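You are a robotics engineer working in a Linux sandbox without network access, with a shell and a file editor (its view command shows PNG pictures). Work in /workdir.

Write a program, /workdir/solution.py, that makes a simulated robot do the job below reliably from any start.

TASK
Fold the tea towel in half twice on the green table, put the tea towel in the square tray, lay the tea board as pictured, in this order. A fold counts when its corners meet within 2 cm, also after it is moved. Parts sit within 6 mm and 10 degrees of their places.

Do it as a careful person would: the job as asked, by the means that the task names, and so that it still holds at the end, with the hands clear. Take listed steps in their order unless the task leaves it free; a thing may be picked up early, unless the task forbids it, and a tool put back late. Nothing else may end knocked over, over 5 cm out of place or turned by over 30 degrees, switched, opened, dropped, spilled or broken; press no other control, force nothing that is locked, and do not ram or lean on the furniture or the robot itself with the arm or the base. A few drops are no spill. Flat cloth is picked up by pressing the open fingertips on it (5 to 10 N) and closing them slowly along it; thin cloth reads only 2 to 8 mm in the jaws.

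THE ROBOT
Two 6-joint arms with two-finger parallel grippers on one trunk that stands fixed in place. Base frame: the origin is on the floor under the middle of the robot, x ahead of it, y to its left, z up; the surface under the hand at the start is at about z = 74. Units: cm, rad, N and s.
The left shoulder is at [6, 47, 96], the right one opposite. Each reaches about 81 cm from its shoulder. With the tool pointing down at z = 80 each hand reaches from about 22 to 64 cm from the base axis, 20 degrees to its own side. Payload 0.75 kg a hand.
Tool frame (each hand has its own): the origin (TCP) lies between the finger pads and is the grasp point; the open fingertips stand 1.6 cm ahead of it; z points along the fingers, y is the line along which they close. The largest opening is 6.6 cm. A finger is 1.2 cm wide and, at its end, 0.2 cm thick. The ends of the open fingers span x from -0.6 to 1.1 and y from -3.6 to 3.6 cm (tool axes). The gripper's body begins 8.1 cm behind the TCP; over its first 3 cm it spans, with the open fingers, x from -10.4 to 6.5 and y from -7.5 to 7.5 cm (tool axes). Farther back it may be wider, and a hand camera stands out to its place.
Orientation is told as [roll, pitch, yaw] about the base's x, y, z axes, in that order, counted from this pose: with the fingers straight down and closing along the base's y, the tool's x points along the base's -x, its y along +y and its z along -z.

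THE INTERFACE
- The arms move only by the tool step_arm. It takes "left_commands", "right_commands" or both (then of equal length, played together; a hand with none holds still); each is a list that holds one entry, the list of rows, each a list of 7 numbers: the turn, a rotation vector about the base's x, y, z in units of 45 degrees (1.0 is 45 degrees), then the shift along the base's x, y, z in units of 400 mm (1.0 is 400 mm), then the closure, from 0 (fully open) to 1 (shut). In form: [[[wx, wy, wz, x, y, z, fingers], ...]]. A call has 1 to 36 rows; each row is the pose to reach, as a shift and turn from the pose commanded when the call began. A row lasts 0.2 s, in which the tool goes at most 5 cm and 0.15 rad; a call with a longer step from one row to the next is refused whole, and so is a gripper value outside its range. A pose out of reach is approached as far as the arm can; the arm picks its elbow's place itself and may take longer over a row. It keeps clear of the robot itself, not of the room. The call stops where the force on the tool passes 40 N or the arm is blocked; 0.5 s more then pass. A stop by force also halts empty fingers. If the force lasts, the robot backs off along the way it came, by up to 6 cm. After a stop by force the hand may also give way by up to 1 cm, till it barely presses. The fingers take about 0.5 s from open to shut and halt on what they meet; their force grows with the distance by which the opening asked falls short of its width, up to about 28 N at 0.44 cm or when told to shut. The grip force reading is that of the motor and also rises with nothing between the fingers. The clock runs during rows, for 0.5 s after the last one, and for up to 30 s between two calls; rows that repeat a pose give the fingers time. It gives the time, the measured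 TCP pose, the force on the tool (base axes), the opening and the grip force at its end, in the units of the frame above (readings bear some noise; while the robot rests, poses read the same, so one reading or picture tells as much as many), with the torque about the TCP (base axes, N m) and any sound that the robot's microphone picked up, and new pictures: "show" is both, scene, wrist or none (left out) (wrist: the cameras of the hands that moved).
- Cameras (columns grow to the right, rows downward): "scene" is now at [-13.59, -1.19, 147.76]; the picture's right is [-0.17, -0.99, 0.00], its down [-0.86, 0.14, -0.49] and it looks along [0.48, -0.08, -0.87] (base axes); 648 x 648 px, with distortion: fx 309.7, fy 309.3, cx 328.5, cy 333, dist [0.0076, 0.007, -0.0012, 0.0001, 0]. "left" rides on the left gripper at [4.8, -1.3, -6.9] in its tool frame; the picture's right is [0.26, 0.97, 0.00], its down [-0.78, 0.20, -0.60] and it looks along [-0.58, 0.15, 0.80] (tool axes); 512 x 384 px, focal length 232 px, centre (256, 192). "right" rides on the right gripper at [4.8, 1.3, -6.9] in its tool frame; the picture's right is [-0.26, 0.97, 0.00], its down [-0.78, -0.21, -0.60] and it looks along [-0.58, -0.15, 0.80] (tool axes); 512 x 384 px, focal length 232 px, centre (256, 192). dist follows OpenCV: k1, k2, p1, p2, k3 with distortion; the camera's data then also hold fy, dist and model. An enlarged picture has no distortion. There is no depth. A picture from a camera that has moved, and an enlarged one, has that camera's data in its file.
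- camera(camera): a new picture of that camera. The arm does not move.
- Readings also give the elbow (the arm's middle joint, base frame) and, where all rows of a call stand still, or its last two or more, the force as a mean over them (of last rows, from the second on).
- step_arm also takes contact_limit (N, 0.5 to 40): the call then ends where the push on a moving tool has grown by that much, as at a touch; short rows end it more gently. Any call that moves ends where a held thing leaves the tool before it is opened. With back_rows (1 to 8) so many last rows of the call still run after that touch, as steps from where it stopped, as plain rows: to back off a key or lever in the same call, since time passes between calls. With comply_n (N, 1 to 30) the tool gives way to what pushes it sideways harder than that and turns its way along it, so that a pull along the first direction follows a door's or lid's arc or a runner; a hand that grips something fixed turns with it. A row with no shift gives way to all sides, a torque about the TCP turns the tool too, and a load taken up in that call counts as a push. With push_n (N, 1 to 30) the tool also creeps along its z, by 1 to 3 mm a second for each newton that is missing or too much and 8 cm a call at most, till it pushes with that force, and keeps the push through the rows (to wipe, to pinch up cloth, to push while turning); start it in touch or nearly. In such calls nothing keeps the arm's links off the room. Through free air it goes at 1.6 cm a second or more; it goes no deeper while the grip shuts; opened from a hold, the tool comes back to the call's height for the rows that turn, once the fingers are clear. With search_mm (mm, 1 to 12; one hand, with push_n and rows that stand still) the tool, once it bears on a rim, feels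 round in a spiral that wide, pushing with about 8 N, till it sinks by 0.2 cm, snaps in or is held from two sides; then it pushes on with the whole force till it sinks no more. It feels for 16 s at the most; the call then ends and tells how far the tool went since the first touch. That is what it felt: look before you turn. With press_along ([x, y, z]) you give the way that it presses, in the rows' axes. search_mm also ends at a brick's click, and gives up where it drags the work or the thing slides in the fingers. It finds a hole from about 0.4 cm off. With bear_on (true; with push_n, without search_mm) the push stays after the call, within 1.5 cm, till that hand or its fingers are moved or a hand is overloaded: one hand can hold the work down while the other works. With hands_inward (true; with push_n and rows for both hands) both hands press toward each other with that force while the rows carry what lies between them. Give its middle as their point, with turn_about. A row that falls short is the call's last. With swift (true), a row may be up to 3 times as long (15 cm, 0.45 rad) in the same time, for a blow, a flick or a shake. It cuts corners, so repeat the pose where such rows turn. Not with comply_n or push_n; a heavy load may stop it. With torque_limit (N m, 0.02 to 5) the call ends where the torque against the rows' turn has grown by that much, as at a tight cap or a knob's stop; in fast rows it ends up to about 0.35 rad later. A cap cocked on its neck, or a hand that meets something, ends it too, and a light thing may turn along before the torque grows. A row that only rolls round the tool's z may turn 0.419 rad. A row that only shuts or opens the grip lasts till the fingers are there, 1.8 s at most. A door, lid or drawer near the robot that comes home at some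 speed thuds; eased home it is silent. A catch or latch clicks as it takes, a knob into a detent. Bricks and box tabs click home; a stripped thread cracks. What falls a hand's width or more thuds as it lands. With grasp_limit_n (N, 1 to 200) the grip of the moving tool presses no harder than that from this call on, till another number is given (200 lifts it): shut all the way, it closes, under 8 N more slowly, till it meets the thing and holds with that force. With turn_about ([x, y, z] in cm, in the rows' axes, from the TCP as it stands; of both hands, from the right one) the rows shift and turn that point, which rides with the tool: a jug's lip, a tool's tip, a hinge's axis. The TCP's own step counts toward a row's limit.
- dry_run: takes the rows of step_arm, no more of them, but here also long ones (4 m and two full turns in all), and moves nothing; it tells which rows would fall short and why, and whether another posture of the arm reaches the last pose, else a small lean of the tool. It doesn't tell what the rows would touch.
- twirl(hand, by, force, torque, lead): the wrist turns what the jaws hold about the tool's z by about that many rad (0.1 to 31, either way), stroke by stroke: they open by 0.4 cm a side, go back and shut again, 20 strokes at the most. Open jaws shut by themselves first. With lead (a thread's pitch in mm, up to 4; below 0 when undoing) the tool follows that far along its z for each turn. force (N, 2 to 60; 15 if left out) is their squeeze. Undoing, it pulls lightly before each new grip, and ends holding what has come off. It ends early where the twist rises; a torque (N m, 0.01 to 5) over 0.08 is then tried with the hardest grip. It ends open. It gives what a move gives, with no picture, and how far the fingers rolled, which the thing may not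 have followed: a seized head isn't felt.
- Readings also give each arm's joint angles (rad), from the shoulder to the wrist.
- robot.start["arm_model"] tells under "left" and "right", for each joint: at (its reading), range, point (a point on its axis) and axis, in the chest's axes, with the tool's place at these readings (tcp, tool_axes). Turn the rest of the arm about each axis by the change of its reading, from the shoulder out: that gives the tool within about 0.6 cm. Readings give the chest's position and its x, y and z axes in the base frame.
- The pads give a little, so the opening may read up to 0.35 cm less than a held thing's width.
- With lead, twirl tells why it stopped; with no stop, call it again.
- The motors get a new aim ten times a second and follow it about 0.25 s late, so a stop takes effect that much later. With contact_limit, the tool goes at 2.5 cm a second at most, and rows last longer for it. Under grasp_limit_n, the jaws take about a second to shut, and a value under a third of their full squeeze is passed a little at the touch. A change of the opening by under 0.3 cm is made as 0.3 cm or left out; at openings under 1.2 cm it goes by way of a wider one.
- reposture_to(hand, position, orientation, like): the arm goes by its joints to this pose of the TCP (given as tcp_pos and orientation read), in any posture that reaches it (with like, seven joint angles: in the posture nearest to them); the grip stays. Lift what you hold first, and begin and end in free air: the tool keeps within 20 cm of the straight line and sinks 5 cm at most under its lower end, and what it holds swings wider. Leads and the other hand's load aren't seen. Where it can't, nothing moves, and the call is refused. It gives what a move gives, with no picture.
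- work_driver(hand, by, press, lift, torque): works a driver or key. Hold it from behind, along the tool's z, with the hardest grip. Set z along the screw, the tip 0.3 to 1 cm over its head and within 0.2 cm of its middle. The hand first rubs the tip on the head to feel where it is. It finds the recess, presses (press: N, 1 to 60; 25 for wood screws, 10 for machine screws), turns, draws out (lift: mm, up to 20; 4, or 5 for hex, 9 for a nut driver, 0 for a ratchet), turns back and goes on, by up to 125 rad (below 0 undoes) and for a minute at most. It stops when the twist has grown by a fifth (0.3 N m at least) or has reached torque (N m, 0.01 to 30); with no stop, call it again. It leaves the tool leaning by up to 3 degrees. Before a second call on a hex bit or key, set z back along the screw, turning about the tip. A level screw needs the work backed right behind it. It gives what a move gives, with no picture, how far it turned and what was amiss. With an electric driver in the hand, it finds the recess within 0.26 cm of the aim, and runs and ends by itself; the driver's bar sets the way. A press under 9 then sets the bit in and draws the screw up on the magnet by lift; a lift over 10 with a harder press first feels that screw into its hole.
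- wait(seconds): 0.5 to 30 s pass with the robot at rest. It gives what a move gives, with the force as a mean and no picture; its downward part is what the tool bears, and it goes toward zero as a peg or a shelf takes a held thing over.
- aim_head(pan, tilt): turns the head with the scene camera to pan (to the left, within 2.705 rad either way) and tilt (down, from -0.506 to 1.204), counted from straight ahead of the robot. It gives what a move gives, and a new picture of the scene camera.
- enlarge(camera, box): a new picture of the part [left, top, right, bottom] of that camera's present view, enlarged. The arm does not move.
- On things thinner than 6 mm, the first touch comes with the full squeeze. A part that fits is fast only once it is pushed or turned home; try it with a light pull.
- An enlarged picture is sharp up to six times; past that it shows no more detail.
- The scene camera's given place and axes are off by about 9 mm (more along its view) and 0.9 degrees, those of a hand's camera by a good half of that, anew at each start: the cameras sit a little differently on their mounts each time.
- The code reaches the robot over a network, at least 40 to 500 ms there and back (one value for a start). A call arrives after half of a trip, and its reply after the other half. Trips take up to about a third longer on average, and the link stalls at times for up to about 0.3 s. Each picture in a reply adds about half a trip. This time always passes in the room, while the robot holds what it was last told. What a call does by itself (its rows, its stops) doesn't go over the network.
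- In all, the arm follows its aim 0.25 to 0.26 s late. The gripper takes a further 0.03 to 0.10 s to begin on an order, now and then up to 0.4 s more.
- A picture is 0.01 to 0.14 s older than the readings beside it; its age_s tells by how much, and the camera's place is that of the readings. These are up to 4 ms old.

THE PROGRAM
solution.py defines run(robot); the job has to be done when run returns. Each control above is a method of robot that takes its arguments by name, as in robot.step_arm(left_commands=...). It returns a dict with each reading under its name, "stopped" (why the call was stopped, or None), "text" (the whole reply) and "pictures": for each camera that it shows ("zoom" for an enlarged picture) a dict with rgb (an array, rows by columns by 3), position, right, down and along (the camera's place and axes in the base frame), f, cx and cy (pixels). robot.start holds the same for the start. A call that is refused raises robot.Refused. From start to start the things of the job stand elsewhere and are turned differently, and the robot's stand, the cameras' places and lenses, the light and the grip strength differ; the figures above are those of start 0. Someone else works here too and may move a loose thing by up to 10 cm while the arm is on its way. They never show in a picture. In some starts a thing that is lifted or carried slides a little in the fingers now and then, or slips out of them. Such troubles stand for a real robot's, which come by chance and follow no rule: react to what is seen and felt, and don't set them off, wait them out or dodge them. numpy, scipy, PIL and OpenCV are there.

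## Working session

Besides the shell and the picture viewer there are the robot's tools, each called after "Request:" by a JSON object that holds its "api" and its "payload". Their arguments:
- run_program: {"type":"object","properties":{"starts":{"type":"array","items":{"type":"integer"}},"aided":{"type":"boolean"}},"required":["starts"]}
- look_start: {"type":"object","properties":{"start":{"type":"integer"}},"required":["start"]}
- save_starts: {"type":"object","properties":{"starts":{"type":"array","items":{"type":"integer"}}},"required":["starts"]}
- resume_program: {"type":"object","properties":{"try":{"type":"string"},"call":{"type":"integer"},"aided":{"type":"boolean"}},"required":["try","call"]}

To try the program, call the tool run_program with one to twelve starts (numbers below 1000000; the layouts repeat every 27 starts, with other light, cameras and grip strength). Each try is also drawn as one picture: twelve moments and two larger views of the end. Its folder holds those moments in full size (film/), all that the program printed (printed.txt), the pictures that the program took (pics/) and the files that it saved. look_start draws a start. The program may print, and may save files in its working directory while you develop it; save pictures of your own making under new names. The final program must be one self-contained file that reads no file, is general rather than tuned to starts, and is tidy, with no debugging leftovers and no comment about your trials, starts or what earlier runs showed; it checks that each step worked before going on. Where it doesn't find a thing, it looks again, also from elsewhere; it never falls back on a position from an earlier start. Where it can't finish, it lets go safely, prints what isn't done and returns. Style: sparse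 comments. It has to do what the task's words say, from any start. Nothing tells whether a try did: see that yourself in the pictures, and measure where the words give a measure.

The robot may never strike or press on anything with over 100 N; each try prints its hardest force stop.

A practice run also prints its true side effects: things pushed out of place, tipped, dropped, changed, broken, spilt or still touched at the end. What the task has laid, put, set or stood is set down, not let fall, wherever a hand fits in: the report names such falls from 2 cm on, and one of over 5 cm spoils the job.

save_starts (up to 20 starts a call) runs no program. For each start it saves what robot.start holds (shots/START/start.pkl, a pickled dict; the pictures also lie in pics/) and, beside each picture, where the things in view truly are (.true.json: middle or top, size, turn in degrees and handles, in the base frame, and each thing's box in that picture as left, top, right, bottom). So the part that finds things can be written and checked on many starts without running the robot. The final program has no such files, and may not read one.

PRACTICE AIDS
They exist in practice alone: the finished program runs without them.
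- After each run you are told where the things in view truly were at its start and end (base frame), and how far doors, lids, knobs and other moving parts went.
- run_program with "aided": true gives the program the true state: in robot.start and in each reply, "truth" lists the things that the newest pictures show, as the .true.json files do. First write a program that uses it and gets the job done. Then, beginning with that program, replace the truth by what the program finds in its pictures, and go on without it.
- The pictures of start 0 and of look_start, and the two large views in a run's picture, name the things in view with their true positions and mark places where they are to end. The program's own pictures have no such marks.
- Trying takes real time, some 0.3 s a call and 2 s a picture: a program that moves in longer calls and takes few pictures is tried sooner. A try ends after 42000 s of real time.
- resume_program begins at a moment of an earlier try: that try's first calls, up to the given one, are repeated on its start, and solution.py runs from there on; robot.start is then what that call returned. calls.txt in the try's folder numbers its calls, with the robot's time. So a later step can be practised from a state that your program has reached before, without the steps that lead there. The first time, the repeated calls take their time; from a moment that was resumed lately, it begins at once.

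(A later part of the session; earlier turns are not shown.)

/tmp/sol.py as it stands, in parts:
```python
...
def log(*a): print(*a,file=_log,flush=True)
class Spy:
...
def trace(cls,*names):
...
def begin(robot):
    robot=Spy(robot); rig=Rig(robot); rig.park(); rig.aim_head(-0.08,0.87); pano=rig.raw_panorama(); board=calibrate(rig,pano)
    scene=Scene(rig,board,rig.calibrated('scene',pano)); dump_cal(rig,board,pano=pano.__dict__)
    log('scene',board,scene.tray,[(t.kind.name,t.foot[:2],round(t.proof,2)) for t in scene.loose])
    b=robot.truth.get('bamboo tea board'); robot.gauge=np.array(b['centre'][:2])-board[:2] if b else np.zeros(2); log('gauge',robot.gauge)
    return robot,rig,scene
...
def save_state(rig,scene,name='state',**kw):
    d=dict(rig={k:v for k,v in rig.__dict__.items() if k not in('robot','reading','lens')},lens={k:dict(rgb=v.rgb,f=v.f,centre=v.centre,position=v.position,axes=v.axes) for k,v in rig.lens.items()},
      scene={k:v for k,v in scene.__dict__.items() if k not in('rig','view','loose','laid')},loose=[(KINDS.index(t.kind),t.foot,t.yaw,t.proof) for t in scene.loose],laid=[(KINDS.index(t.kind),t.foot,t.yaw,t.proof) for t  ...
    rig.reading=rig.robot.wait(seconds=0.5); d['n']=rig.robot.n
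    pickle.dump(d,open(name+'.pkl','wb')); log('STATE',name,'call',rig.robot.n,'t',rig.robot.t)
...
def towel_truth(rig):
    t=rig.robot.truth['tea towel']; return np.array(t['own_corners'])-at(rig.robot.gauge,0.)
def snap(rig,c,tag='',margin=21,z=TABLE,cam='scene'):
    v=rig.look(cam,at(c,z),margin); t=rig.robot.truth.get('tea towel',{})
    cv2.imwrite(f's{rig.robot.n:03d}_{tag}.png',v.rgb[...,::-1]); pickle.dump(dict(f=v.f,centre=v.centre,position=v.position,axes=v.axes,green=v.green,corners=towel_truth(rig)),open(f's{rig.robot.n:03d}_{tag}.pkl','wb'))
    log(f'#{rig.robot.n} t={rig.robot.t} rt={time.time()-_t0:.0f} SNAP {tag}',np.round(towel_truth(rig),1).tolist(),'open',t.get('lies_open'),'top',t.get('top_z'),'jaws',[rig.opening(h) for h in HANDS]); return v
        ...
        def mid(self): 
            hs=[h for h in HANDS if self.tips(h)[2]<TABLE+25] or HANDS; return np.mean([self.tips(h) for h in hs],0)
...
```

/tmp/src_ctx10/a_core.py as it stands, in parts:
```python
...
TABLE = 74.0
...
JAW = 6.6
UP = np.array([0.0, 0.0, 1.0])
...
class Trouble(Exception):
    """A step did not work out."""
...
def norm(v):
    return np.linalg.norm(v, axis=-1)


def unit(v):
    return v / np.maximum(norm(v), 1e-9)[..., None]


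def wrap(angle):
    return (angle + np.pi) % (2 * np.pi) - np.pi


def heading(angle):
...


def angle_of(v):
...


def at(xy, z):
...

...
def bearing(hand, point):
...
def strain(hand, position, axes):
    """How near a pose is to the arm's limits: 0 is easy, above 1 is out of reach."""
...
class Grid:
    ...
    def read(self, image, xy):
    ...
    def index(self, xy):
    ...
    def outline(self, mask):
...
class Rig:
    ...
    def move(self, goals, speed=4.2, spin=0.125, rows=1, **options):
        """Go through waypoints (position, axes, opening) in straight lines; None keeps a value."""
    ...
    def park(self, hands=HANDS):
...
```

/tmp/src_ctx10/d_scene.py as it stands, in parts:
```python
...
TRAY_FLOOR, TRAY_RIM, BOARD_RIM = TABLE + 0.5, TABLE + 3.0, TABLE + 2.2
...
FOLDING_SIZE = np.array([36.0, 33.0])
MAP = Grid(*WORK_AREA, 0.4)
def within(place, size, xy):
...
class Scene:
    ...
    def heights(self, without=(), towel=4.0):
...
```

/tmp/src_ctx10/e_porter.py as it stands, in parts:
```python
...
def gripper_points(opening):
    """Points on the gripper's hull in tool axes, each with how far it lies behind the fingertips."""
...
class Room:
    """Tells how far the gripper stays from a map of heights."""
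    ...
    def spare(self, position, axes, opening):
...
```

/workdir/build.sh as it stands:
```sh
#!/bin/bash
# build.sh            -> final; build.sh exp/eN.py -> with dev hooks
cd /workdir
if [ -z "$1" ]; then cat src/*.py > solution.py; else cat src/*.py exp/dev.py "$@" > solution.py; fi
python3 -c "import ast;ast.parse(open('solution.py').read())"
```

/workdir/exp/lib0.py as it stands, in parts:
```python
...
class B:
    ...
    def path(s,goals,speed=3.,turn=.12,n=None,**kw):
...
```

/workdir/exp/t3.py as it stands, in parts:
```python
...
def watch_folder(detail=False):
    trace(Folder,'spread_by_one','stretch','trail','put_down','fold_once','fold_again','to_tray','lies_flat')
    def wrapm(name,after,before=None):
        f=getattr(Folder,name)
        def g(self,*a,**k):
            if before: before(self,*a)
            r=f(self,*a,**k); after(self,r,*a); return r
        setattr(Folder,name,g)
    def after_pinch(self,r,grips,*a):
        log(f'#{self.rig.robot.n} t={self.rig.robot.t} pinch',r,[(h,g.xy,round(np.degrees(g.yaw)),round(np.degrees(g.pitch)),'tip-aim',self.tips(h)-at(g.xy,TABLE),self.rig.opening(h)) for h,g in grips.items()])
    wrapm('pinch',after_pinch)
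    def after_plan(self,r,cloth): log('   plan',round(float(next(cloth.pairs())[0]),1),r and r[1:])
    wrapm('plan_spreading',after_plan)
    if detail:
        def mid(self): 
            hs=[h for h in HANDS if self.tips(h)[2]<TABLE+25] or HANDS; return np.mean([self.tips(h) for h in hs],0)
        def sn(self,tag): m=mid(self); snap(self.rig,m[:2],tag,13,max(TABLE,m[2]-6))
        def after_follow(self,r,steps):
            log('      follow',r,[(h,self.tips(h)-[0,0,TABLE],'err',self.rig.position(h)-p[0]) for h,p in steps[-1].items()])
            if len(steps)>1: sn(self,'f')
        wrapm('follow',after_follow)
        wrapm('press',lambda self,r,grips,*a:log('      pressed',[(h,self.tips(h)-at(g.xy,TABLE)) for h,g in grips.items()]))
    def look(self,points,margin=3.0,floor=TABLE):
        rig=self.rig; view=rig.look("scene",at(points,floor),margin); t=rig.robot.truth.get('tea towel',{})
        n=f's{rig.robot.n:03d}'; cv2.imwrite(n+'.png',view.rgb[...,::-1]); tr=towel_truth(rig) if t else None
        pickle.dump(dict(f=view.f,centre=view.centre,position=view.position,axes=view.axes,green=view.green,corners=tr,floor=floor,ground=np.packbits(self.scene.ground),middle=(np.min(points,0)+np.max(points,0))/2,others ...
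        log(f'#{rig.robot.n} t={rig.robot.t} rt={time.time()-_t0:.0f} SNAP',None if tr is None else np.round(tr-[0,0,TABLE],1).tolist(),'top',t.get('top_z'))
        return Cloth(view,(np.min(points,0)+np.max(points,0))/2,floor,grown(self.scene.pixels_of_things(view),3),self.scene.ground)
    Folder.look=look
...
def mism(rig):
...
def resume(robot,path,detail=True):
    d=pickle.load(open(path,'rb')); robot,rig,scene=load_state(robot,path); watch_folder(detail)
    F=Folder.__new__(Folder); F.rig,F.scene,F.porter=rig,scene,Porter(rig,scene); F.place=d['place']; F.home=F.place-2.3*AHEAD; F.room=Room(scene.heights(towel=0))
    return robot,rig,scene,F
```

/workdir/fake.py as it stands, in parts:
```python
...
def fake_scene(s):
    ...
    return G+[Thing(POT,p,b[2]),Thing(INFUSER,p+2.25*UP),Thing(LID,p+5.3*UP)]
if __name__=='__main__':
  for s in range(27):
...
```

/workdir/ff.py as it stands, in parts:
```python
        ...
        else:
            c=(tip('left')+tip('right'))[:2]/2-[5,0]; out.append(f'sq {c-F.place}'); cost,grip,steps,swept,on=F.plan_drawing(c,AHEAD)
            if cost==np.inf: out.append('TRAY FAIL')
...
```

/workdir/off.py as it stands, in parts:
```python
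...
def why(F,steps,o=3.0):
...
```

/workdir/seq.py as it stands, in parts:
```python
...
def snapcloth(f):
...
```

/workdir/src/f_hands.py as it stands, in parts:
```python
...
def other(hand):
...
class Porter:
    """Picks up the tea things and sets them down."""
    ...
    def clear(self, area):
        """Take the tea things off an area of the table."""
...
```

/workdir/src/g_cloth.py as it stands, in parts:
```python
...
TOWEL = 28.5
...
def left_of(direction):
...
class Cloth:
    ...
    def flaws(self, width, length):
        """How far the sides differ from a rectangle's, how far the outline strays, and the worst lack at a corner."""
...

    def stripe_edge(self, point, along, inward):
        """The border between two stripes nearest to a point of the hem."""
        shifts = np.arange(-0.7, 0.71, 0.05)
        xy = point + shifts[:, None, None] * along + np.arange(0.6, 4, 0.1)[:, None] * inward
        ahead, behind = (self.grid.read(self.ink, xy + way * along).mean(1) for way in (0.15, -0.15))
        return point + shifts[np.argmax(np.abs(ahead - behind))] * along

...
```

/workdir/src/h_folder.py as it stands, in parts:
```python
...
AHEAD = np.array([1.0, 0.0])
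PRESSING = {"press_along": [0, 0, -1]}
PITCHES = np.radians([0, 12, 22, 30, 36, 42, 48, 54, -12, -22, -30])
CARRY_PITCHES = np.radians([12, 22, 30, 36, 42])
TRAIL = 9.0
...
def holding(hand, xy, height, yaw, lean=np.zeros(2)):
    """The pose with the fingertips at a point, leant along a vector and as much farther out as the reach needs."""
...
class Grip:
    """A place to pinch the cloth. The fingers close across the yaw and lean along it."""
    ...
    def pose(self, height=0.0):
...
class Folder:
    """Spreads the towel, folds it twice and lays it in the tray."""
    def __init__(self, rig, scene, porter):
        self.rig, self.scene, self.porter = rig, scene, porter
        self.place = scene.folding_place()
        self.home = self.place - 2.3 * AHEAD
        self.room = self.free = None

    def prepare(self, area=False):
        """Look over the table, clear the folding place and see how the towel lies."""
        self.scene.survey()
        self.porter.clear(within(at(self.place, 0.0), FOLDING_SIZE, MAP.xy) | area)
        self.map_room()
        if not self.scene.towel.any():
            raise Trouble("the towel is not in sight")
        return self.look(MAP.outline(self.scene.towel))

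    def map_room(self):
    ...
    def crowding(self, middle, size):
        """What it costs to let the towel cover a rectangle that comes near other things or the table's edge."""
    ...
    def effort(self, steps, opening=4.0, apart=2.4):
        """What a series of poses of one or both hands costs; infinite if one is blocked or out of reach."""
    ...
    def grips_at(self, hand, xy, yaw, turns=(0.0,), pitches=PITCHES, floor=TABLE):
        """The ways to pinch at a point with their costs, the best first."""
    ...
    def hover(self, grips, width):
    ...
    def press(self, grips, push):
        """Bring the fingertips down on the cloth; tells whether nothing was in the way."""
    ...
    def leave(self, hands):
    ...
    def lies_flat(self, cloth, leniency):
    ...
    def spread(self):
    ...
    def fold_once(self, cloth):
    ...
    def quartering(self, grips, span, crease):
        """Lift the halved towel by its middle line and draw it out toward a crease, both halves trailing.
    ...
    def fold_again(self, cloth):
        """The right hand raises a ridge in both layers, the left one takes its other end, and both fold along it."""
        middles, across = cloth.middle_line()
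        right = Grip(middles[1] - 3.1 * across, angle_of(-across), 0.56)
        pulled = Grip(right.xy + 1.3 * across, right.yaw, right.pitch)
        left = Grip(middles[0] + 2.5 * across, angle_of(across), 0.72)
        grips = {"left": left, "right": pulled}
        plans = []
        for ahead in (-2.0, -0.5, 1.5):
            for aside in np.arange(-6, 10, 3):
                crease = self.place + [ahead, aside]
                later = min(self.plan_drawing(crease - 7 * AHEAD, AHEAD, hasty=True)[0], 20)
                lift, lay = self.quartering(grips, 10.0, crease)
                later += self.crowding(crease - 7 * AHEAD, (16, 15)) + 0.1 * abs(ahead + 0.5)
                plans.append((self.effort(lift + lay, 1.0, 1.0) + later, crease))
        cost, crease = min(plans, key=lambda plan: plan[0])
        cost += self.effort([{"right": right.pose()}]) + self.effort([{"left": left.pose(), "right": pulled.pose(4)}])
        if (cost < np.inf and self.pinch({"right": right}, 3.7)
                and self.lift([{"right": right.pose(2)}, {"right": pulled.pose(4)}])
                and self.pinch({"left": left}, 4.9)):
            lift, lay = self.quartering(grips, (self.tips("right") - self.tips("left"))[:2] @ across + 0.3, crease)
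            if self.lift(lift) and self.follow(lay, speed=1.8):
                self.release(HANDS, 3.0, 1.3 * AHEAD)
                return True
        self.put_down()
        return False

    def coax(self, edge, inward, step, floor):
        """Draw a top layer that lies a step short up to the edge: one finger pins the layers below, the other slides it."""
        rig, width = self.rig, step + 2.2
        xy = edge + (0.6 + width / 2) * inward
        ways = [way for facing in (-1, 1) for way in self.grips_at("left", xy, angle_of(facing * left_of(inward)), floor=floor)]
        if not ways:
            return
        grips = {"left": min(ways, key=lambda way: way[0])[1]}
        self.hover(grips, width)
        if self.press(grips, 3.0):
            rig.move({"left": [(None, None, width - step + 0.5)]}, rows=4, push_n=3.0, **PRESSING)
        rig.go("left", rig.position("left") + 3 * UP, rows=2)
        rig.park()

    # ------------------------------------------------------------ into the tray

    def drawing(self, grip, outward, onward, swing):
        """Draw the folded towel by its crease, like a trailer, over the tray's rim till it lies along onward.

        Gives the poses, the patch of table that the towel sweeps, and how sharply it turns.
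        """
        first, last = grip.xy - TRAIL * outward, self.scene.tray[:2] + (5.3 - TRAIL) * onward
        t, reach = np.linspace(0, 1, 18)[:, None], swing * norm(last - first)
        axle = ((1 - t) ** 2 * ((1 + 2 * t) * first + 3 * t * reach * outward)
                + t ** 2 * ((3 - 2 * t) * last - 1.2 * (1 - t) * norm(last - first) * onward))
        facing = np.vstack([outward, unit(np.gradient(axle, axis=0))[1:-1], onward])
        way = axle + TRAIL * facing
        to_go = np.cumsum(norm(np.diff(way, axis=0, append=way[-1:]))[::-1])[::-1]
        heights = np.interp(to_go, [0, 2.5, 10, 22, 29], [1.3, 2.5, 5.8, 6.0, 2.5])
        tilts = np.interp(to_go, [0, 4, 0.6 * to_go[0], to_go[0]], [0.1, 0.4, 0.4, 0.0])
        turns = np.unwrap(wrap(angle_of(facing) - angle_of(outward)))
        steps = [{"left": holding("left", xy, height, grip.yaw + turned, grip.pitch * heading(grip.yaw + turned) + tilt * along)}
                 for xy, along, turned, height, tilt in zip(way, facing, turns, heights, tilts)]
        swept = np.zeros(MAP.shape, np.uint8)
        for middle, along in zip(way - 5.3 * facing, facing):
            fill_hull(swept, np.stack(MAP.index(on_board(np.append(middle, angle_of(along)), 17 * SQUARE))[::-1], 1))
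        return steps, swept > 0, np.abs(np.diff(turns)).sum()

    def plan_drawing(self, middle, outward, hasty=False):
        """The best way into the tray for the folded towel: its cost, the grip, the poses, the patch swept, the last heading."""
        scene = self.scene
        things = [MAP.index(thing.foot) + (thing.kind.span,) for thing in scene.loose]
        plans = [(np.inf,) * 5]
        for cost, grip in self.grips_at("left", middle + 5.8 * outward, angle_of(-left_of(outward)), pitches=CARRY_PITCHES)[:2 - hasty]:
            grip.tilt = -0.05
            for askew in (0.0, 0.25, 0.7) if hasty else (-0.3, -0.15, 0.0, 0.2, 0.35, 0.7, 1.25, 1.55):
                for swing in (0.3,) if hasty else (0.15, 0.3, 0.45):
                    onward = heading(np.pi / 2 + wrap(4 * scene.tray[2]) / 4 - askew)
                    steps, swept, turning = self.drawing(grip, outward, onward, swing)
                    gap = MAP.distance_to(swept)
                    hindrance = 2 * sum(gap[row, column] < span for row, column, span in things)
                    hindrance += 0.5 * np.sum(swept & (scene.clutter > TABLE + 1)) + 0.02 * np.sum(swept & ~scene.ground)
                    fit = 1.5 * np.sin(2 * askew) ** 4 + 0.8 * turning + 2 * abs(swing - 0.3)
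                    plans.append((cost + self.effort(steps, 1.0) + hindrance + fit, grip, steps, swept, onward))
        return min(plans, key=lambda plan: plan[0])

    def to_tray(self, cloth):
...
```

```bash
cd /workdir; cat > t.py <<'E'
from fake import *
from off import why
np.set_printoptions(precision=1,suppress=True,linewidth=200)
def mk(s):
    S=fake_scene(s); P=Porter(None,S); S.survey=lambda:None
    def carry(t,p,pl): t.foot=p.foot; return True
    P.carry=carry; F=Folder(None,S,P); P.clear(within(at(F.place,0.),FOLDING_SIZE,MAP.xy)); F.map_room(); return F
def worst(F,h,p,o):
    pts,back=gripper_points(o); P=p[0]+pts@p[1].T; R=F.room
    level=np.searchsorted(R.levels,P[:,2]+0.05-0.1*back)-1; g=R.gaps[(np.maximum(level,0),*MAP.index(P))]; v=np.where((level<0)&(back>2),-1,g-0.08*back); k=v.argmin()
    return f'{h} lean {np.degrees(np.arccos(-p[1][2,2])):.0f} strain {strain(h,*p):.1f} spare {v[k]:.1f} tool {pts[k]} at {P[k]}'
if __name__=='__main__':
  for s,sq in ((24,[-5.5,3]),(24,[-7,9]),(23,[-5.5,6]),(23,[-7,9])):
    F=mk(s); print(s,F.place,F.scene.tray,'front',MAP.xy[F.scene.ground][:,0].min(),[(t.kind.name[-3:],t.foot[:2]) for t in F.scene.loose if t.foot[1]>-10])
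    c=F.place+sq
    for p in CARRY_PITCHES: print('   grip',worst(F,'left',Grip(c+[5.8,0],-np.pi/2,p).pose(),4.))
    W=F.grips_at("left", c+[5.8,0], -np.pi/2, pitches=CARRY_PITCHES)
    for cost,g in W[:1]:
        for ask in (0,0.25,0.7):
            st,sw,tu=F.drawing(g,AHEAD,heading(np.pi/2+wrap(4*F.scene.tray[2])/4-ask),0.3); why(F,st,1.0)
            k=int(np.argmin([F.room.spare(*x['left'],1.0) for x in st])); print('    ',k,worst(F,'left',st[k]['left'],1.0))
E
python3 t.py
```

```text
24 [ 44.  -15.2] [58.  12.2  0. ] front 24.39999999999997 [('and', array([41.2,  8.4])), ('cup', array([38.1, 19. ])), ('cup', array([31.3,  6.6])), ('cup', array([31.2, 14.8]))]
   grip left lean 12 strain 2.8 spare 12.0 tool [ 1.1  3.  -0.6] at [ 47.3 -11.2  76.2]
   grip left lean 22 strain 2.5 spare 10.7 tool [ 1.4  3.5 -1.9] at [ 47.8 -10.1  77.1]
   grip left lean 30 strain 2.6 spare 10.2 tool [ 6.5 -3.5 -6.4] at [40.8 -3.  78.2]
   grip left lean 36 strain 2.7 spare 3.2 tool [ 6.5  3.5 -6.4] at [47.8 -2.6 77.3]
   grip left lean 42 strain 1.5 spare 1.5 tool [ 6.5  3.3 -8.1] at [47.6 -1.3 77.6]
24 [ 44.  -15.2] [58.  12.2  0. ] front 24.39999999999997 [('and', array([41.2,  8.4])), ('cup', array([38.1, 19. ])), ('cup', array([31.3,  6.6])), ('cup', array([31.2, 14.8]))]
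   grip left lean 12 strain 2.4 spare 6.3 tool [ 1.1  3.  -0.6] at [45.8 -5.2 76.2]
   grip left lean 22 strain 0.8 spare 5.0 tool [ 1.4  3.5 -1.9] at [46.3 -4.1 77.1]
   grip left lean 30 strain 0.4 spare 4.6 tool [ 1.4  3.5 -1.9] at [46.3 -3.7 76.9]
   grip left lean 36 strain 0.0 spare 0.4 tool [ 6.5  3.5 -6.4] at [46.3  3.4 77.3]
   grip left lean 42 strain 0.0 spare 0.4 tool [ 6.5  3.5 -6.4] at [46.3  3.6 76.3]
  strain [0.3, 0.3, 0.3, 0.3, 0.3, 0.3, 0.3, 0.3, 0.4, 0.5, 0.6, 0.6, 0.6, 0.5, 0.5, 0.5, 0.1, 0.0]
  spare [7.6, 6.9, 6.2, 5.4, 5.0, 16.7, 15.5, 14.7, 13.5, 12.4, 11.5, 10.3, 9.1, 8.5, 9.1, 9.6, 5.8, 2.8]
     17 left lean 31 strain 0.0 spare 2.8 tool [ 1.1  1.5 -0.6] at [56.1 18.8 77. ]
  strain [0.3, 0.2, 0.2, 0.1, 0.1, 0.1, 0.0, 0.0, 0.1, 0.1, 0.2, 0.2, 0.2, 0.2, 0.1, 0.1, 0.0, 0.0]
  spare [7.6, 6.9, 5.9, 15.5, 18.7, 17.9, 17.1, 16.3, 15.5, 14.5, 13.9, 12.3, 11.1, 10.5, 10.4, 11.0, 6.2, 2.8]
     17 left lean 31 strain 0.0 spare 2.8 tool [ 1.1  1.5 -0.6] at [57.8 19.  77. ]
  strain [0.3, 0.1, 0.0, 0.0, 0.0, 0.0, 0.0, 0.0, 0.0, 0.0, 0.0, 0.0, 0.0, 0.0, 0.0, 0.0, 0.0, 0.0]
  spare [7.6, 13.6, 14.3, 20.7, 20.7, 20.3, 20.3, 20.0, 19.1, 17.9, 16.7, 15.5, 14.4, 13.4, 12.8, 9.0, 6.1, 3.6]
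     17 left lean 31 strain 0.0 spare 3.6 tool [ 1.1  1.5 -0.6] at [60.8 18.4 77. ]
23 [ 43.6 -20.8] [58.  5.  0.] front 24.39999999999997 [('and', array([32.7, 25.8])), ('cup', array([44. , 27.4])), ('and', array([33.8, 15.6])), ('cup', array([41.6, 12.8])), ('and', array([32. ,  2.8])), ('cup', array([39.9,  5. ]))]
   grip left lean 12 strain 3.3 spare 7.7 tool [ 1.1  3.  -0.6] at [ 46.9 -13.8  76.2]
   grip left lean 22 strain 2.6 spare 6.7 tool [ 1.4  3.5 -1.9] at [ 47.4 -12.7  77.1]
   grip left lean 30 strain 2.6 spare 6.3 tool [ 1.4  3.5 -1.9] at [ 47.4 -12.3  76.9]
   grip left lean 36 strain 2.7 spare -0.4 tool [ 6.5  3.5 -6.4] at [47.4 -5.2 77.3]
   grip left lean 42 strain 2.9 spare -0.5 tool [ 6.5  3.3 -8.1] at [47.2 -3.9 77.6]
23 [ 43.6 -20.8] [58.  5.  0.] front 24.39999999999997 [('and', array([32.7, 25.8])), ('cup', array([44. , 27.4])), ('and', array([33.8, 15.6])), ('cup', array([41.6, 12.8])), ('and', array([32. ,  2.8])), ('cup', array([39.9,  5. ]))]
   grip left lean 12 strain 2.5 spare 5.2 tool [ 1.1  3.  -0.6] at [ 45.4 -10.8  76.2]
   grip left lean 22 strain 2.5 spare 3.8 tool [ 1.4  3.5 -1.9] at [45.9 -9.7 77.1]
   grip left lean 30 strain 2.6 spare 3.5 tool [ 1.4  3.5 -1.9] at [45.9 -9.3 76.9]
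   grip left lean 36 strain 1.2 spare 0.8 tool [ 6.5  3.5 -6.4] at [45.9 -2.2 77.3]
   grip left lean 42 strain 0.8 spare 0.8 tool [ 6.5  3.5 -6.4] at [45.9 -2.  76.3]
  strain [0.6, 0.6, 0.6, 0.7, 0.7, 0.7, 0.7, 0.7, 0.8, 0.8, 0.8, 0.8, 0.8, 0.8, 0.8, 0.9, 0.5, 0.0]
  spare [3.6, 3.6, 3.2, 3.6, 3.8, 15.2, 16.3, 15.5, 14.3, 13.1, 12.3, 11.4, 10.6, 10.5, 10.6, 6.8, 0.4, -0.8]
     17 left lean 42 strain 0.0 spare -0.8 tool [ 6.5  0.  -6.4] at [48.1  9.6 77.2]
  strain [0.6, 0.6, 0.5, 0.5, 0.5, 0.4, 0.4, 0.4, 0.4, 0.5, 0.5, 0.5, 0.4, 0.4, 0.4, 0.4, 0.0, 0.0]
  spare [3.6, 3.6, 3.2, 12.8, 19.1, 18.3, 17.5, 17.1, 16.3, 15.1, 14.3, 13.4, 12.6, 12.2, 6.4, 0.8, 0.4, -0.8]
     17 left lean 42 strain 0.0 spare -0.8 tool [ 6.5  3.5 -6.4] at [50.2 15.3 77.5]
  strain [0.6, 0.4, 0.2, 0.2, 0.4, 0.5, 0.5, 0.3, 0.2, 0.1, 0.0, 0.0, 0.0, 0.0, 0.0, 0.1, 0.5, 0.8]
  spare [3.6, 12.8, 21.5, 21.5, 21.1, 21.1, 21.1, 20.7, 20.2, 19.0, 17.8, 17.0, 15.8, 14.6, 4.9, 0.4, 1.2, -0.8]
     17 left lean 42 strain 0.8 spare -0.8 tool [ 6.5  0.  -6.4] at [53.4 14.9 77.2]
```

```bash
cd /workdir; python3 - <<'E'
p='src/h_folder.py'; s=open(p).read()
s=s.replace("""        self.room = self.free = None
""","""        elbow_room = np.array([self.place[0] - 7, max(self.place[1], -5), 0])
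        self.zone = within(at(self.place, 0.0), FOLDING_SIZE, MAP.xy) | within(elbow_room, np.array([22, 30]), MAP.xy)
        self.room = self.free = None
""")
s=s.replace("self.porter.clear(within(at(self.place, 0.0), FOLDING_SIZE, MAP.xy) | area)","self.porter.clear(self.zone | area)")
s=s.replace("for aside in np.arange(-6, 10, 3):","for aside in np.arange(-6, 13, 3):")
s=s.replace("""        steps = [{"left": holding("left", xy, height, grip.yaw + turned, grip.pitch * heading(grip.yaw + turned) + tilt * along)}
                 for xy, along, turned, height, tilt in zip(way, facing, turns, heights, tilts)]""",
"""        pitches = np.linspace(grip.pitch, min(grip.pitch, 0.6), len(way))
        steps = [{"left": holding("left", xy, height, yaw, pitch * heading(yaw) + tilt * along)}
                 for xy, along, yaw, height, pitch, tilt in zip(way, facing, grip.yaw + turns, heights, pitches, tilts)]""")
open(p,'w').write(s)
for f in ('ff.py','t.py'):
    s=open(f).read(); s=s.replace("P.clear(within(at(F.place,0.),FOLDING_SIZE,MAP.xy))","P.clear(F.zone)")
    s=s.replace("def carry(t,p,pl): t.foot=p.foot; return True","def carry(t,p,pl): t.foot=p.foot; print('.',end=''); return True"); open(f,'w').write(s)
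E
./build.sh; (python3 ff.py 0 1 2 3 4 5 6 7 8 9 10 11 12 13 > /tmp/o1 &  python3 ff.py 14 15 16 17 18 19 20 21 22 23 24 25 26 >/tmp/o2; wait; cat /tmp/o1 /tmp/o2)
```

```text
...0 [44.  -4.4] lay1 c0.5 -17>11 z0.7 | lay-1 c0.9 17>-13 z0.7 | strip [-2.3 -3. ] | sq [-7.  0.] | tray c1.8 p30 on89/89 in0 lean38 2
....1 [ 44.  -12.8] lay1 c1.3 -18>9 z1.2 | lay-1 c1.2 17>-13 z0.7 | strip [-2.3 -1. ] | sq [-5.5  6. ] | tray c2.2 p36 on80/91 in0 lean42 3
....2 [43.6  0. ] lay1 c0.3 -17>11 z0.7 | lay-1 c0.9 17>-13 z0.7 | strip [-2.3 -1. ] | sq [-5.5  0. ] | tray c1.6 p22 on88/99 in0 lean32 3
....3 [44.  0.] lay1 c0.4 -18>9 z0.7 | lay-1 c0.8 17>-13 z0.7 | strip [-2.3 -1. ] | sq [-7. -6.] | tray c4.7 p30 on36/108 in1 lean38 3
.....4 [44.   7.6] lay1 c0.6 -17>11 z0.7 | lay-1 c1.0 17>-13 z0.7 | strip [-2.3 -5. ] | sq [-5.5 -6. ] | tray c1.9 p12 on95/95 in0 lean26 4
....5 [ 43.6 -15.6] lay1 c2.0 -18>9 z2.2 | lay-1 c1.3 17>-13 z0.7 | strip [-2.3  5. ] | sq [-7.  6.] | tray c2.2 p42 on84/84 in0 lean45 3
...6 [44.  -4.8] lay1 c0.6 -17>11 z0.7 | lay-1 c0.9 17>-13 z0.7 | strip [-2.3 -1. ] | sq [-5.5  0. ] | tray c2.1 p30 on87/98 in0 lean38 2
...7 [48.4 -0.4] lay1 c0.6 -17>11 z0.7 | lay-1 c1.5 14>-16 z0.7 | strip [-2.3 -1. ] | sq [-5.5  6. ] | tray c1.5 p22 on79/90 in0 lean32 3
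.....8 [44.  -6.4] lay1 c0.6 -17>11 z0.7 | lay-1 c1.0 17>-13 z0.7 | strip [-2.3 -1. ] | sq [-7.  0.] | tray c2.2 p36 on82/93 in0 lean42 4
....9 [44. -4.] lay1 c0.5 -17>11 z0.7 | lay-1 c0.9 17>-13 z0.7 | strip [-2.3 -1. ] | sq [-5.5  0. ] | tray c1.8 p30 on84/95 in0 lean38 3
....10 [43.6 -4. ] lay1 c0.6 -17>11 z0.7 | lay-1 c0.9 17>-13 z0.7 | strip [-2.3 -1. ] | sq [-7.  0.] | tray c1.7 p30 on81/81 in0 lean38 3
.....11 [44.  -8.4] lay1 c0.7 -17>11 z0.7 | lay-1 c1.1 17>-13 z0.7 | strip [-2.3 -1. ] | sq [-7.  0.] | tray c2.4 p36 on88/88 in0 lean42 4
..12 [44.  -0.8] lay1 c0.5 -17>11 z0.7 | lay-1 c0.9 17>-13 z0.7 | strip [-2.3 -1. ] | sq [-5.5  6. ] | tray c1.3 p12 on78/89 in0 lean26 2
....13 [43.6 -1.2] lay1 c0.5 -18>9 z0.7 | lay-1 c0.8 17>-13 z0.7 | strip [-2.3 -1. ] | sq [-5.5  0. ] | tray c1.7 p22 on91/102 in0 lean32 3
...14 [43.6  0. ] lay1 c0.3 -17>11 z0.7 | lay-1 c0.9 17>-13 z0.7 | strip [-2.3 -1. ] | sq [-5.5  0. ] | tray c1.5 p22 on81/92 in0 lean32 2
....15 [44.  0.] lay1 c0.4 -18>9 z0.7 | lay-1 c0.8 17>-13 z0.7 | strip [-2.3 -1. ] | sq [-7.  0.] | tray c1.4 p22 on71/82 in0 lean32 3
....16 [44.  -9.6] lay1 c0.7 -17>11 z0.7 | lay-1 c1.1 17>-13 z0.7 | strip [-2.3 -1. ] | sq [-7.  3.] | tray c2.0 p36 on82/82 in0 lean42 3
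...17 [43.6 -6.4] lay1 c0.6 -17>11 z0.7 | lay-1 c1.0 17>-13 z0.7 | strip [-2.3 -1. ] | sq [-5.5  0. ] | tray c2.1 p36 on86/86 in0 lean42 3
...18 [ 43.6 -14.4] lay1 c1.7 -18>9 z1.7 | lay-1 c1.3 17>-13 z0.7 | strip [-2.3  1. ] | sq [-3.5  9. ] | tray c2.9 p30 on67/78 in0 lean38 2
....19 [44.  -7.6] lay1 c0.6 -17>11 z0.7 | lay-1 c1.0 17>-13 z0.7 | strip [-2.3 -1. ] | sq [-7.  3.] | tray c1.7 p30 on83/74 in0 lean38 3
....20 [48.4 -7.6] lay1 c1.3 -18>9 z1.2 | lay-1 c1.2 17>-13 z0.7 | strip [-2.3 -1. ] | sq [-7.  3.] | tray c2.4 p36 on79/90 in0 lean42 3
...21 [44.  -3.6] lay1 c0.6 -17>11 z0.7 | lay-1 c0.9 17>-13 z0.7 | strip [-2.3 -1. ] | sq [-5.5  0. ] | tray c4.1 p30 on93/84 in1 lean38 3
..22 [ 44.  -11.2] lay1 c0.7 -17>11 z0.7 | lay-1 c1.2 17>-13 z0.7 | strip [-2.3  1. ] | sq [-3.5  6. ] | tray c2.3 p36 on61/81 in0 lean42 2
....23 [ 43.6 -20.8] lay1 c5.6 -19>6 z2.7 | lay-1 c2.1 14>-16 z0.7 | strip [-2.3  7. ] | sq [-7.  9.] | tray c4.3 p42 on71/91 in0 lean45 3
.....24 [ 44.  -15.2] lay1 c2.5 -19>8 z1.7 | lay-1 c1.3 17>-13 z0.7 | strip [-2.3  5. ] | sq [-7.  3.] | TRAY FAIL 4
....25 [44.  -6.4] lay1 c0.6 -17>11 z0.7 | lay-1 c1.0 17>-13 z0.7 | strip [-2.3 -1. ] | sq [-3.5  9. ] | tray c1.4 p22 on69/80 in0 lean32 3
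....26 [43.6  0. ] lay1 c0.3 -17>11 z0.7 | lay-1 c0.9 17>-13 z0.7 | strip [-2.3 -1. ] | sq [-5.5  0. ] | tray c1.5 p22 on77/88 in0 lean32 3
```

```bash
cd /workdir; cat > /tmp/q.py <<'E'
import sys; sys.path.insert(0,'/workdir')
from t import *
F=mk(24); print([(t.kind.name[-3:],t.foot[:2]) for t in F.scene.loose if t.foot[1]>-10])
c=F.place+[-2.3,5]; across=np.array([0,-1.]); mid=[c+[0,7.15],c-[0,7.15]]
right = Grip(mid[1] - 3.1 * across, angle_of(-across), 0.56); pulled = Grip(right.xy + 1.3 * across, right.yaw, right.pitch); left = Grip(mid[0] + 2.5 * across, angle_of(across), 0.72)
for aside in (3,6,9,12):
  for ahead in (-2,-.5):
    cr=F.place+[ahead,aside]; lift,lay=F.quartering({'left':left,'right':pulled},10.,cr); print(aside,ahead,F.plan_drawing(cr-7*AHEAD,AHEAD,True)[0],F.crowding(cr-7*AHEAD,(16,15)),F.effort(lift+lay,1,1)); why(F,lift+lay,1.0)
    st=lift+lay; k=int(np.argmin([F.room.spare(*x['left'],1.0) for x in st])); print('    ',k,worst(F,'left',st[k]['left'],1.0))
E
python3 /tmp/q.py
```

```text
.....[('cup', array([38.1, 19. ])), ('cup', array([30.4, 16.4]))]
3 -2 2.7373403505686644 0 1.4200567555502757
  strain [0.0, 0.0, 0.2, 0.0, 0.0, 0.0, 0.0, 0.0, 0.7, 0.7, 0.6, 0.7]
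  spare [21.5, 23.1, 23.1, 37.9, 37.9, 37.9, 37.5, 29.5, 21.5, 21.9, 10.4, 6.2]
  gap [2.6, 2.6, 2.6, 2.6, 2.6, 2.6, 2.6, 2.6, 2.6, 2.6, 2.6, 2.6]
     11 left lean 34 strain 0.7 spare 6.2 tool [ 1.4  2.  -1.9] at [44.3 -4.6 77. ]
3 -0.5 3.8855297443225614 0 1.4009834639176022
  strain [0.0, 0.0, 0.2, 0.0, 0.0, 0.0, 0.0, 0.0, 0.7, 0.6, 0.6, 0.6]
  spare [21.5, 23.1, 23.1, 36.3, 36.3, 36.3, 35.9, 27.9, 21.5, 21.5, 21.1, 5.6]
  gap [2.6, 2.6, 2.6, 2.6, 2.6, 2.6, 2.6, 2.6, 2.6, 2.6, 2.6, 2.6]
     11 left lean 33 strain 0.6 spare 5.6 tool [ 1.4  2.  -1.9] at [45.6 -4.6 77.2]
6 -2 2.3901045382814576 0 3.351819639520852
  strain [0.0, 0.0, 0.2, 0.0, 0.0, 0.0, 0.0, 0.0, 0.4, 0.6, 0.7, 0.6]
  spare [21.5, 23.1, 23.1, 37.9, 37.9, 37.9, 37.5, 29.5, 19.9, 19.1, 8.0, 0.4]
  gap [2.6, 2.6, 2.6, 2.6, 2.6, 2.6, 2.6, 2.6, 2.6, 2.6, 2.6, 2.6]
     11 left lean 36 strain 0.6 spare 0.4 tool [ 6.5  3.5 -6.4] at [46.4  5.2 77.1]
6 -0.5 2.338564984857084 0 inf
  strain [0.0, 0.0, 0.2, 0.0, 0.0, 0.0, 0.0, 0.0, 0.7, 0.7, 0.7, 0.6]
  spare [21.5, 23.1, 23.1, 36.3, 36.3, 36.3, 35.9, 27.9, 18.3, 18.7, 6.9, -0.8]
  gap [2.6, 2.6, 2.6, 2.6, 2.6, 2.6, 2.6, 2.6, 2.6, 2.6, 2.6, 2.6]
     11 left lean 34 strain 0.6 spare -0.8 tool [ 6.5  3.5 -6.4] at [47.6  5.2 77.6]
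9 -2 1.7385104442207546 0 inf
  strain [0.0, 0.0, 0.2, 0.0, 0.0, 0.0, 0.0, 0.0, 0.0, 0.7, 0.7, 0.7]
  spare [21.5, 23.1, 23.1, 37.9, 37.9, 37.9, 37.5, 29.5, 19.9, 15.9, 6.0, -0.5]
  gap [2.6, 2.6, 2.6, 2.6, 2.6, 2.6, 2.6, 2.6, 2.6, 2.6, 2.6, 2.6]
     11 left lean 41 strain 0.7 spare -0.5 tool [ 6.5  3.3 -8.1] at [47.1  9.1 77.8]
9 -0.5 1.8820338667539738 0 inf
  strain [0.0, 0.0, 0.2, 0.0, 0.0, 0.0, 0.0, 0.0, 0.2, 0.7, 0.6, 0.6]
  spare [21.5, 23.1, 23.1, 36.3, 36.3, 36.3, 35.9, 27.9, 18.3, 15.9, 5.5, -0.8]
  gap [2.6, 2.6, 2.6, 2.6, 2.6, 2.6, 2.6, 2.6, 2.6, 2.6, 2.6, 2.6]
     11 left lean 38 strain 0.6 spare -0.8 tool [ 6.5  3.5 -6.4] at [48.   8.2 76.9]
12 -2 2.282189517508237 0 inf
  strain [0.0, 0.0, 0.2, 0.0, 0.0, 0.0, 0.0, 0.0, 0.0, 0.6, 0.5, 0.6]
  spare [21.5, 23.1, 23.1, 37.9, 37.9, 37.9, 37.5, 29.5, 19.9, 10.4, 1.9, -0.8]
  gap [2.6, 2.6, 2.6, 2.6, 2.6, 2.6, 2.6, 2.6, 2.6, 2.6, 2.6, 2.6]
     11 left lean 44 strain 0.6 spare -0.8 tool [ 3.   3.5 -6.4] at [47.8  8.2 77.6]
12 -0.5 2.355662410456909 0 inf
  strain [0.0, 0.0, 0.2, 0.0, 0.0, 0.0, 0.0, 0.0, 0.0, 0.6, 0.7, 0.5]
  spare [21.5, 23.1, 23.1, 36.3, 36.3, 36.3, 35.9, 27.9, 18.3, 13.5, 3.7, -0.8]
  gap [2.6, 2.6, 2.6, 2.6, 2.6, 2.6, 2.6, 2.6, 2.6, 2.6, 2.6, 2.6]
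     11 left lean 41 strain 0.5 spare -0.8 tool [ 6.5  3.5 -6.4] at [48.2 11.2 76.5]
```

```bash
cd /workdir; python3 - <<'E'
p='src/g_cloth.py'; s=open(p).read()
old=s[s.index("    def stripe_edge(self"):]
new='''    def whiteness(self, outward):
        """Near 1 if the side that faces a direction is the white hem, near -1 if the opposite one is."""
        facing = self.tangents @ left_of(outward)
        white, blue = np.maximum(self.hems - 0.75, 0).T
        return np.tanh(np.sum((white - blue) * np.sign(facing) * (np.abs(facing) > 0.9)) / 3)

    def halfway(self, near, far, inward):
        """The middle of a side: there a white stripe ends, as counted from the white hem."""
        along, shifts = unit(far - near), np.arange(-1.7, 1.71, 0.05)
        points = (near + far) / 2 + shifts[:, None] * along
        xy = points[:, None] + np.arange(0.6, 4, 0.1)[:, None] * inward
        rise = np.mean(self.grid.read(self.ink, xy + 0.15 * along) - self.grid.read(self.ink, xy - 0.15 * along), 1)
        middle = points[np.argmax((np.abs(rise) + self.whiteness(-along) * rise) * np.exp(-shifts ** 2 / 3))]
        rim = self.outline[np.argmin(norm(self.outline - middle))]
        return middle + ((rim - middle) @ inward) * inward

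    def middle_line(self):
        """The middles of the left and the right side, and the direction from the one to the other."""
        near_left, near_right, far_right, far_left = self.corners
        across = unit(near_right + far_right - near_left - far_left)
        return [self.halfway(near_left, far_left, across), self.halfway(near_right, far_right, -across)], across
'''
s=s.replace(old,new); open(p,'w').write(s)
p='src/h_folder.py'; s=open(p).read()
s=s.replace("CARRY_PITCHES = np.radians([12, 22, 30, 36, 42])","CARRY_PITCHES = np.radians([12, 22, 30, 36, 42, 47])")
s=s.replace("for ahead in (-2.0, -0.5, 1.5):","for ahead in (-3.5, -2.0, -0.5, 1.5):")
s=s.replace("later = min(self.plan_drawing(crease - 7 * AHEAD, AHEAD, hasty=True)[0], 20)","later = min(self.plan_drawing(crease - 6 * AHEAD, AHEAD, hasty=True)[0], 20)")
s=s.replace("""        for cost, grip in self.grips_at("left", middle + 5.8 * outward, angle_of(-left_of(outward)), pitches=CARRY_PITCHES)[:2 - hasty]:
""","""        ways = [(cost + 1.5 * aside, grip) for aside in (0, 1.5, 3) for cost, grip in self.grips_at(
            "left", middle + 5.8 * outward + aside * left_of(outward), angle_of(-left_of(outward)), pitches=CARRY_PITCHES)]
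        for cost, grip in sorted(ways, key=lambda way: way[0])[:1 if hasty else 3]:
""")
old=s[s.index("    def coax(self"):s.index("    # ------------------------------------------------------------ into the tray")]
new='''    def coax(self, edge, outward, step, floor):
        """Draw a top layer that lies a step short up to the edge: one finger pins the layers below, the other slides it."""
        rig, width = self.rig, step + 1.3
        xy = edge - (0.5 + width / 2) * outward
        ways = [way for sense in (-1, 1) for way in self.grips_at("left", xy, angle_of(sense * left_of(outward)), floor=floor)]
        if not ways:
            return False
        grip = min(ways, key=lambda way: way[0])[1]
        grip.tilt = -np.sign(left_of(heading(grip.yaw)) @ outward) * 0.15 / width
        self.hover({"left": grip}, width)
        if self.press({"left": grip}, 5.0):
            rig.move({"left": [(None, None, width - step + 0.6)]}, rows=5, push_n=5.0, **PRESSING)
        self.leave(["left"])
        return True

'''
s=s.replace(old,new)
open(p,'w').write(s)
s=open('ff.py').read().replace("/2-[5,0]","/2-[5.5,0]"); open('ff.py','w').write(s)
s=open('exp/t3.py').read().replace("F.room=Room(scene.heights(towel=0))","F.zone=within(at(F.place,0.),FOLDING_SIZE,MAP.xy); F.map_room()").replace("trace(Folder,'spread_by_one',","trace(Folder,'fetch','coax','unpinch','spread_by_one',"); open('exp/t3.py','w').write(s)
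E
cat > exp/e13.py <<'E'
import os
def rel(rig):
    c=towel_truth(rig); return np.round(c-c[np.argmin(c[:,2])],1).tolist()
def wrist_snap(F,xy,floor,tag):
    rig=F.rig; p=holding('left',xy,floor-TABLE+10,bearing('left',xy))
    rig.move({'left':[(p[0]+5*UP,p[1],JAW),(*p,None)]}); snap(rig,xy,tag,7,floor,'left'); rig.park()
def true_step(rig):
    t=rig.robot.truth['tea towel']; c=towel_truth(rig); mid=np.array(t['centre'][:2])-rig.robot.gauge
    return c,mid
def run(robot):
    global INSET
    robot,rig,scene=begin(robot); watch_folder(); trace(Porter,'set_aside')
    F=Folder(rig,scene,Porter(rig,scene)); 
    INSET=3.6 if int(robot.truth['tea towel']['own_corners'][0][0]*10)%2 else 2.1
    log('zone',F.place,os.getcwd(),'INSET',INSET); print('INSET',INSET)
    prep=F.prepare; k=[0]
    def prepare(area=False):
        cl=prep(area); k[0]+=1; save_state(rig,scene,f'st{k[0]}',place=F.place); flaws(cl,TOWEL,TOWEL)
        if 6<k[0]<10 and not F.lies_flat(cl,2.0): raise Trouble('enough')
        return cl
    F.prepare=prepare
    pd=F.plan_drawing; last={}
    def plan_drawing(m,o,hasty=False):
        r=pd(m,o,hasty)
        if not hasty: last['on']=r[4]; log('   drawing',r[0],r[1],r[4])
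        return r
    F.plan_drawing=plan_drawing
    try:
        cl=F.spread(); print('flat after',k[0]-1); log('white near',cl.whiteness(-AHEAD),cl.middle_line())
        if F.fold_once(cl):
            k[0]=10; cl=F.prepare(); flaws(cl,TOWEL/2,TOWEL); print('fold1',mism(rig)[:2]); log('white near',cl.whiteness(-AHEAD),cl.middle_line())
            if F.fold_again(cl):
                cl=F.prepare(); flaws(cl,TOWEL/2,TOWEL/2); print('fold2',mism(rig)[-1],rel(rig))
                if F.to_tray(cl):
                    snap(rig,scene.tray[:2],'tray',14); print('tray',mism(rig)[-1],rel(rig)); save_state(rig,scene,'tray',place=F.place,on=last['on'])
                    for i in range(2):
                        c=towel_truth(rig); wrist_snap(F,(c[:,:2].mean(0)+scene.tray[:2])/2,TRAY_FLOOR,'w')
                        c=towel_truth(rig); out=-last['on']; d=c[:,:2]@out; top=np.argmin(d); step=d.max()-d[top]
                        if not 1.3<step<3.6: break
                        side=left_of(out)*np.sign(left_of(out)@(scene.tray[:2]-c[top,:2]))
                        F.coax(c[top,:2]+step*out+2.2*side,out,step,TRAY_FLOOR); snap(rig,scene.tray[:2],'tray',14); print('coax',mism(rig)[-1],rel(rig))
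    except Trouble as e: print('trouble',e)
    except Exception: log(traceback.format_exc()); print('crash')
E
./build.sh; python3 ff.py 23 24 14; cat seq.py lg.sh r.sh; python3 - <<'E'
from seq import *
for d,n in (('runs/026_start14',None),):
    for f in sorted(glob.glob(d+'/s[0-9]*.png'))[-3:]:
        try:
            v,cl=snapcloth(f); print(f,cl.whiteness(-AHEAD),cl.middle_line(),cl.corners)
        except Exception as e: print(f,e)
E
```

```text
....23 [ 43.6 -20.8] lay1 c5.6 -19>6 z2.7 | lay-1 c2.1 14>-16 z0.7 | strip [-2.3  7. ] | sq [-7.5  9. ] | tray c3.0 p47 on71/91 in0 lean47 3
.....24 [ 44.  -15.2] lay1 c2.5 -19>8 z1.7 | lay-1 c1.3 17>-13 z0.7 | strip [-2.3  5. ] | sq [-9.  9.] | tray c1.8 p30 on81/92 in0 lean38 4
...14 [43.6  0. ] lay1 c0.3 -17>11 z0.7 | lay-1 c0.9 17>-13 z0.7 | strip [-2.3 -1. ] | sq [-6.  0.] | tray c1.5 p22 on81/92 in0 lean32 3
# seq.py RUN starts... : rows of top views of the snaps
from L import *
import sys
def snapcloth(f):
    d=pickle.load(open(f[:-4]+'.pkl','rb')); v=snapview(f); o=np.unpackbits(d['others'])[:v.rgb.shape[0]*v.rgb.shape[1]].reshape(v.rgb.shape[:2])>0
    g=np.unpackbits(d['ground'])[:MAP.xy[...,0].size].reshape(MAP.shape)>0 if 'ground' in d else np.ones(MAP.shape,bool)
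    return v,Cloth(v,d['middle'],d['floor'],o,g)
def row(d,n,size=260,half=21,skip=0):
    ims=[]
    for f in sorted(glob.glob(d+'/s[0-9]*.png'))[skip:][:n]:
        v=snapview(f); c=v.corners.mean(0) if v.corners is not None else [44,0]
        im=top(v,c,half,2*half/size); im=cv2.resize(im,(size,size)); cv2.putText(im,d.split('start')[1]+':'+os.path.basename(f)[1:-4]+' (%.0f,%.0f)'%tuple(c[:2]),(3,14),0,.45,(255,255,0),1); ims.append(im)
    return np.hstack(ims+[np.zeros((size,size,3),np.uint8)]*(n-len(ims)))
if __name__=='__main__':
    n=int(os.environ.get('N',6)); save('pics/a.png',np.vstack([row(f'runs/{sys.argv[1]}_start{s}',n,int(os.environ.get('S',260)),int(os.environ.get('H',21)),int(os.environ.get('K',0))) for s in sys.argv[2:]]))
#!/bin/bash
# lg.sh RUN start...
r=$1; shift
for s in "$@"; do echo == $s; grep -v -e adjust -e '^scene' -e gauge -e STATE -e set_aside -e lies_flat ${X:+-e "$X"} runs/${r}_start$s/log.txt | sed 's/array//g; s/np.float64//g; s/np.True_/T/; s/np.False_/F/; s/ rt=[0-9]*//; s/  */ /g' | cut -c1-${W:-200}; done
#!/bin/bash
# show the newest run: log + montage of snaps
d=$(ls -d runs/[0-9]* | sort | tail -1); n=$(basename $d); date +%H:%M; ./lg.sh ${n%_start*} ${n#*_start}; python3 mont.py pics/a.png ${1:-3} ${2:-450} $(ls $d/s[0-9]*.png | tail -n +${3:-2})
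runs/026_start14/s170.png -0.8930457517890327 ([array([37.33,  9.98]), array([ 41.72, -20.18])], array([ 0.14, -0.99])) [[ 27.12   8.9 ]
 [ 31.29 -19.97]
 [ 53.56 -20.4 ]
 [ 49.23  10.56]]
runs/026_start14/s179.png -0.6130003686770187 ([array([32.95,  5.2 ]), array([ 36.72, -13.31])], array([ 0.1, -1. ])) [[ 26.74   5.68]
 [ 29.8  -13.04]
 [ 42.85 -13.67]
 [ 42.35   4.53]]
runs/026_start14/s191_tray.png 'others'
```

```bash
cd /workdir; ./build.sh exp/t3.py exp/e13.py
```

```text
(no output)
```

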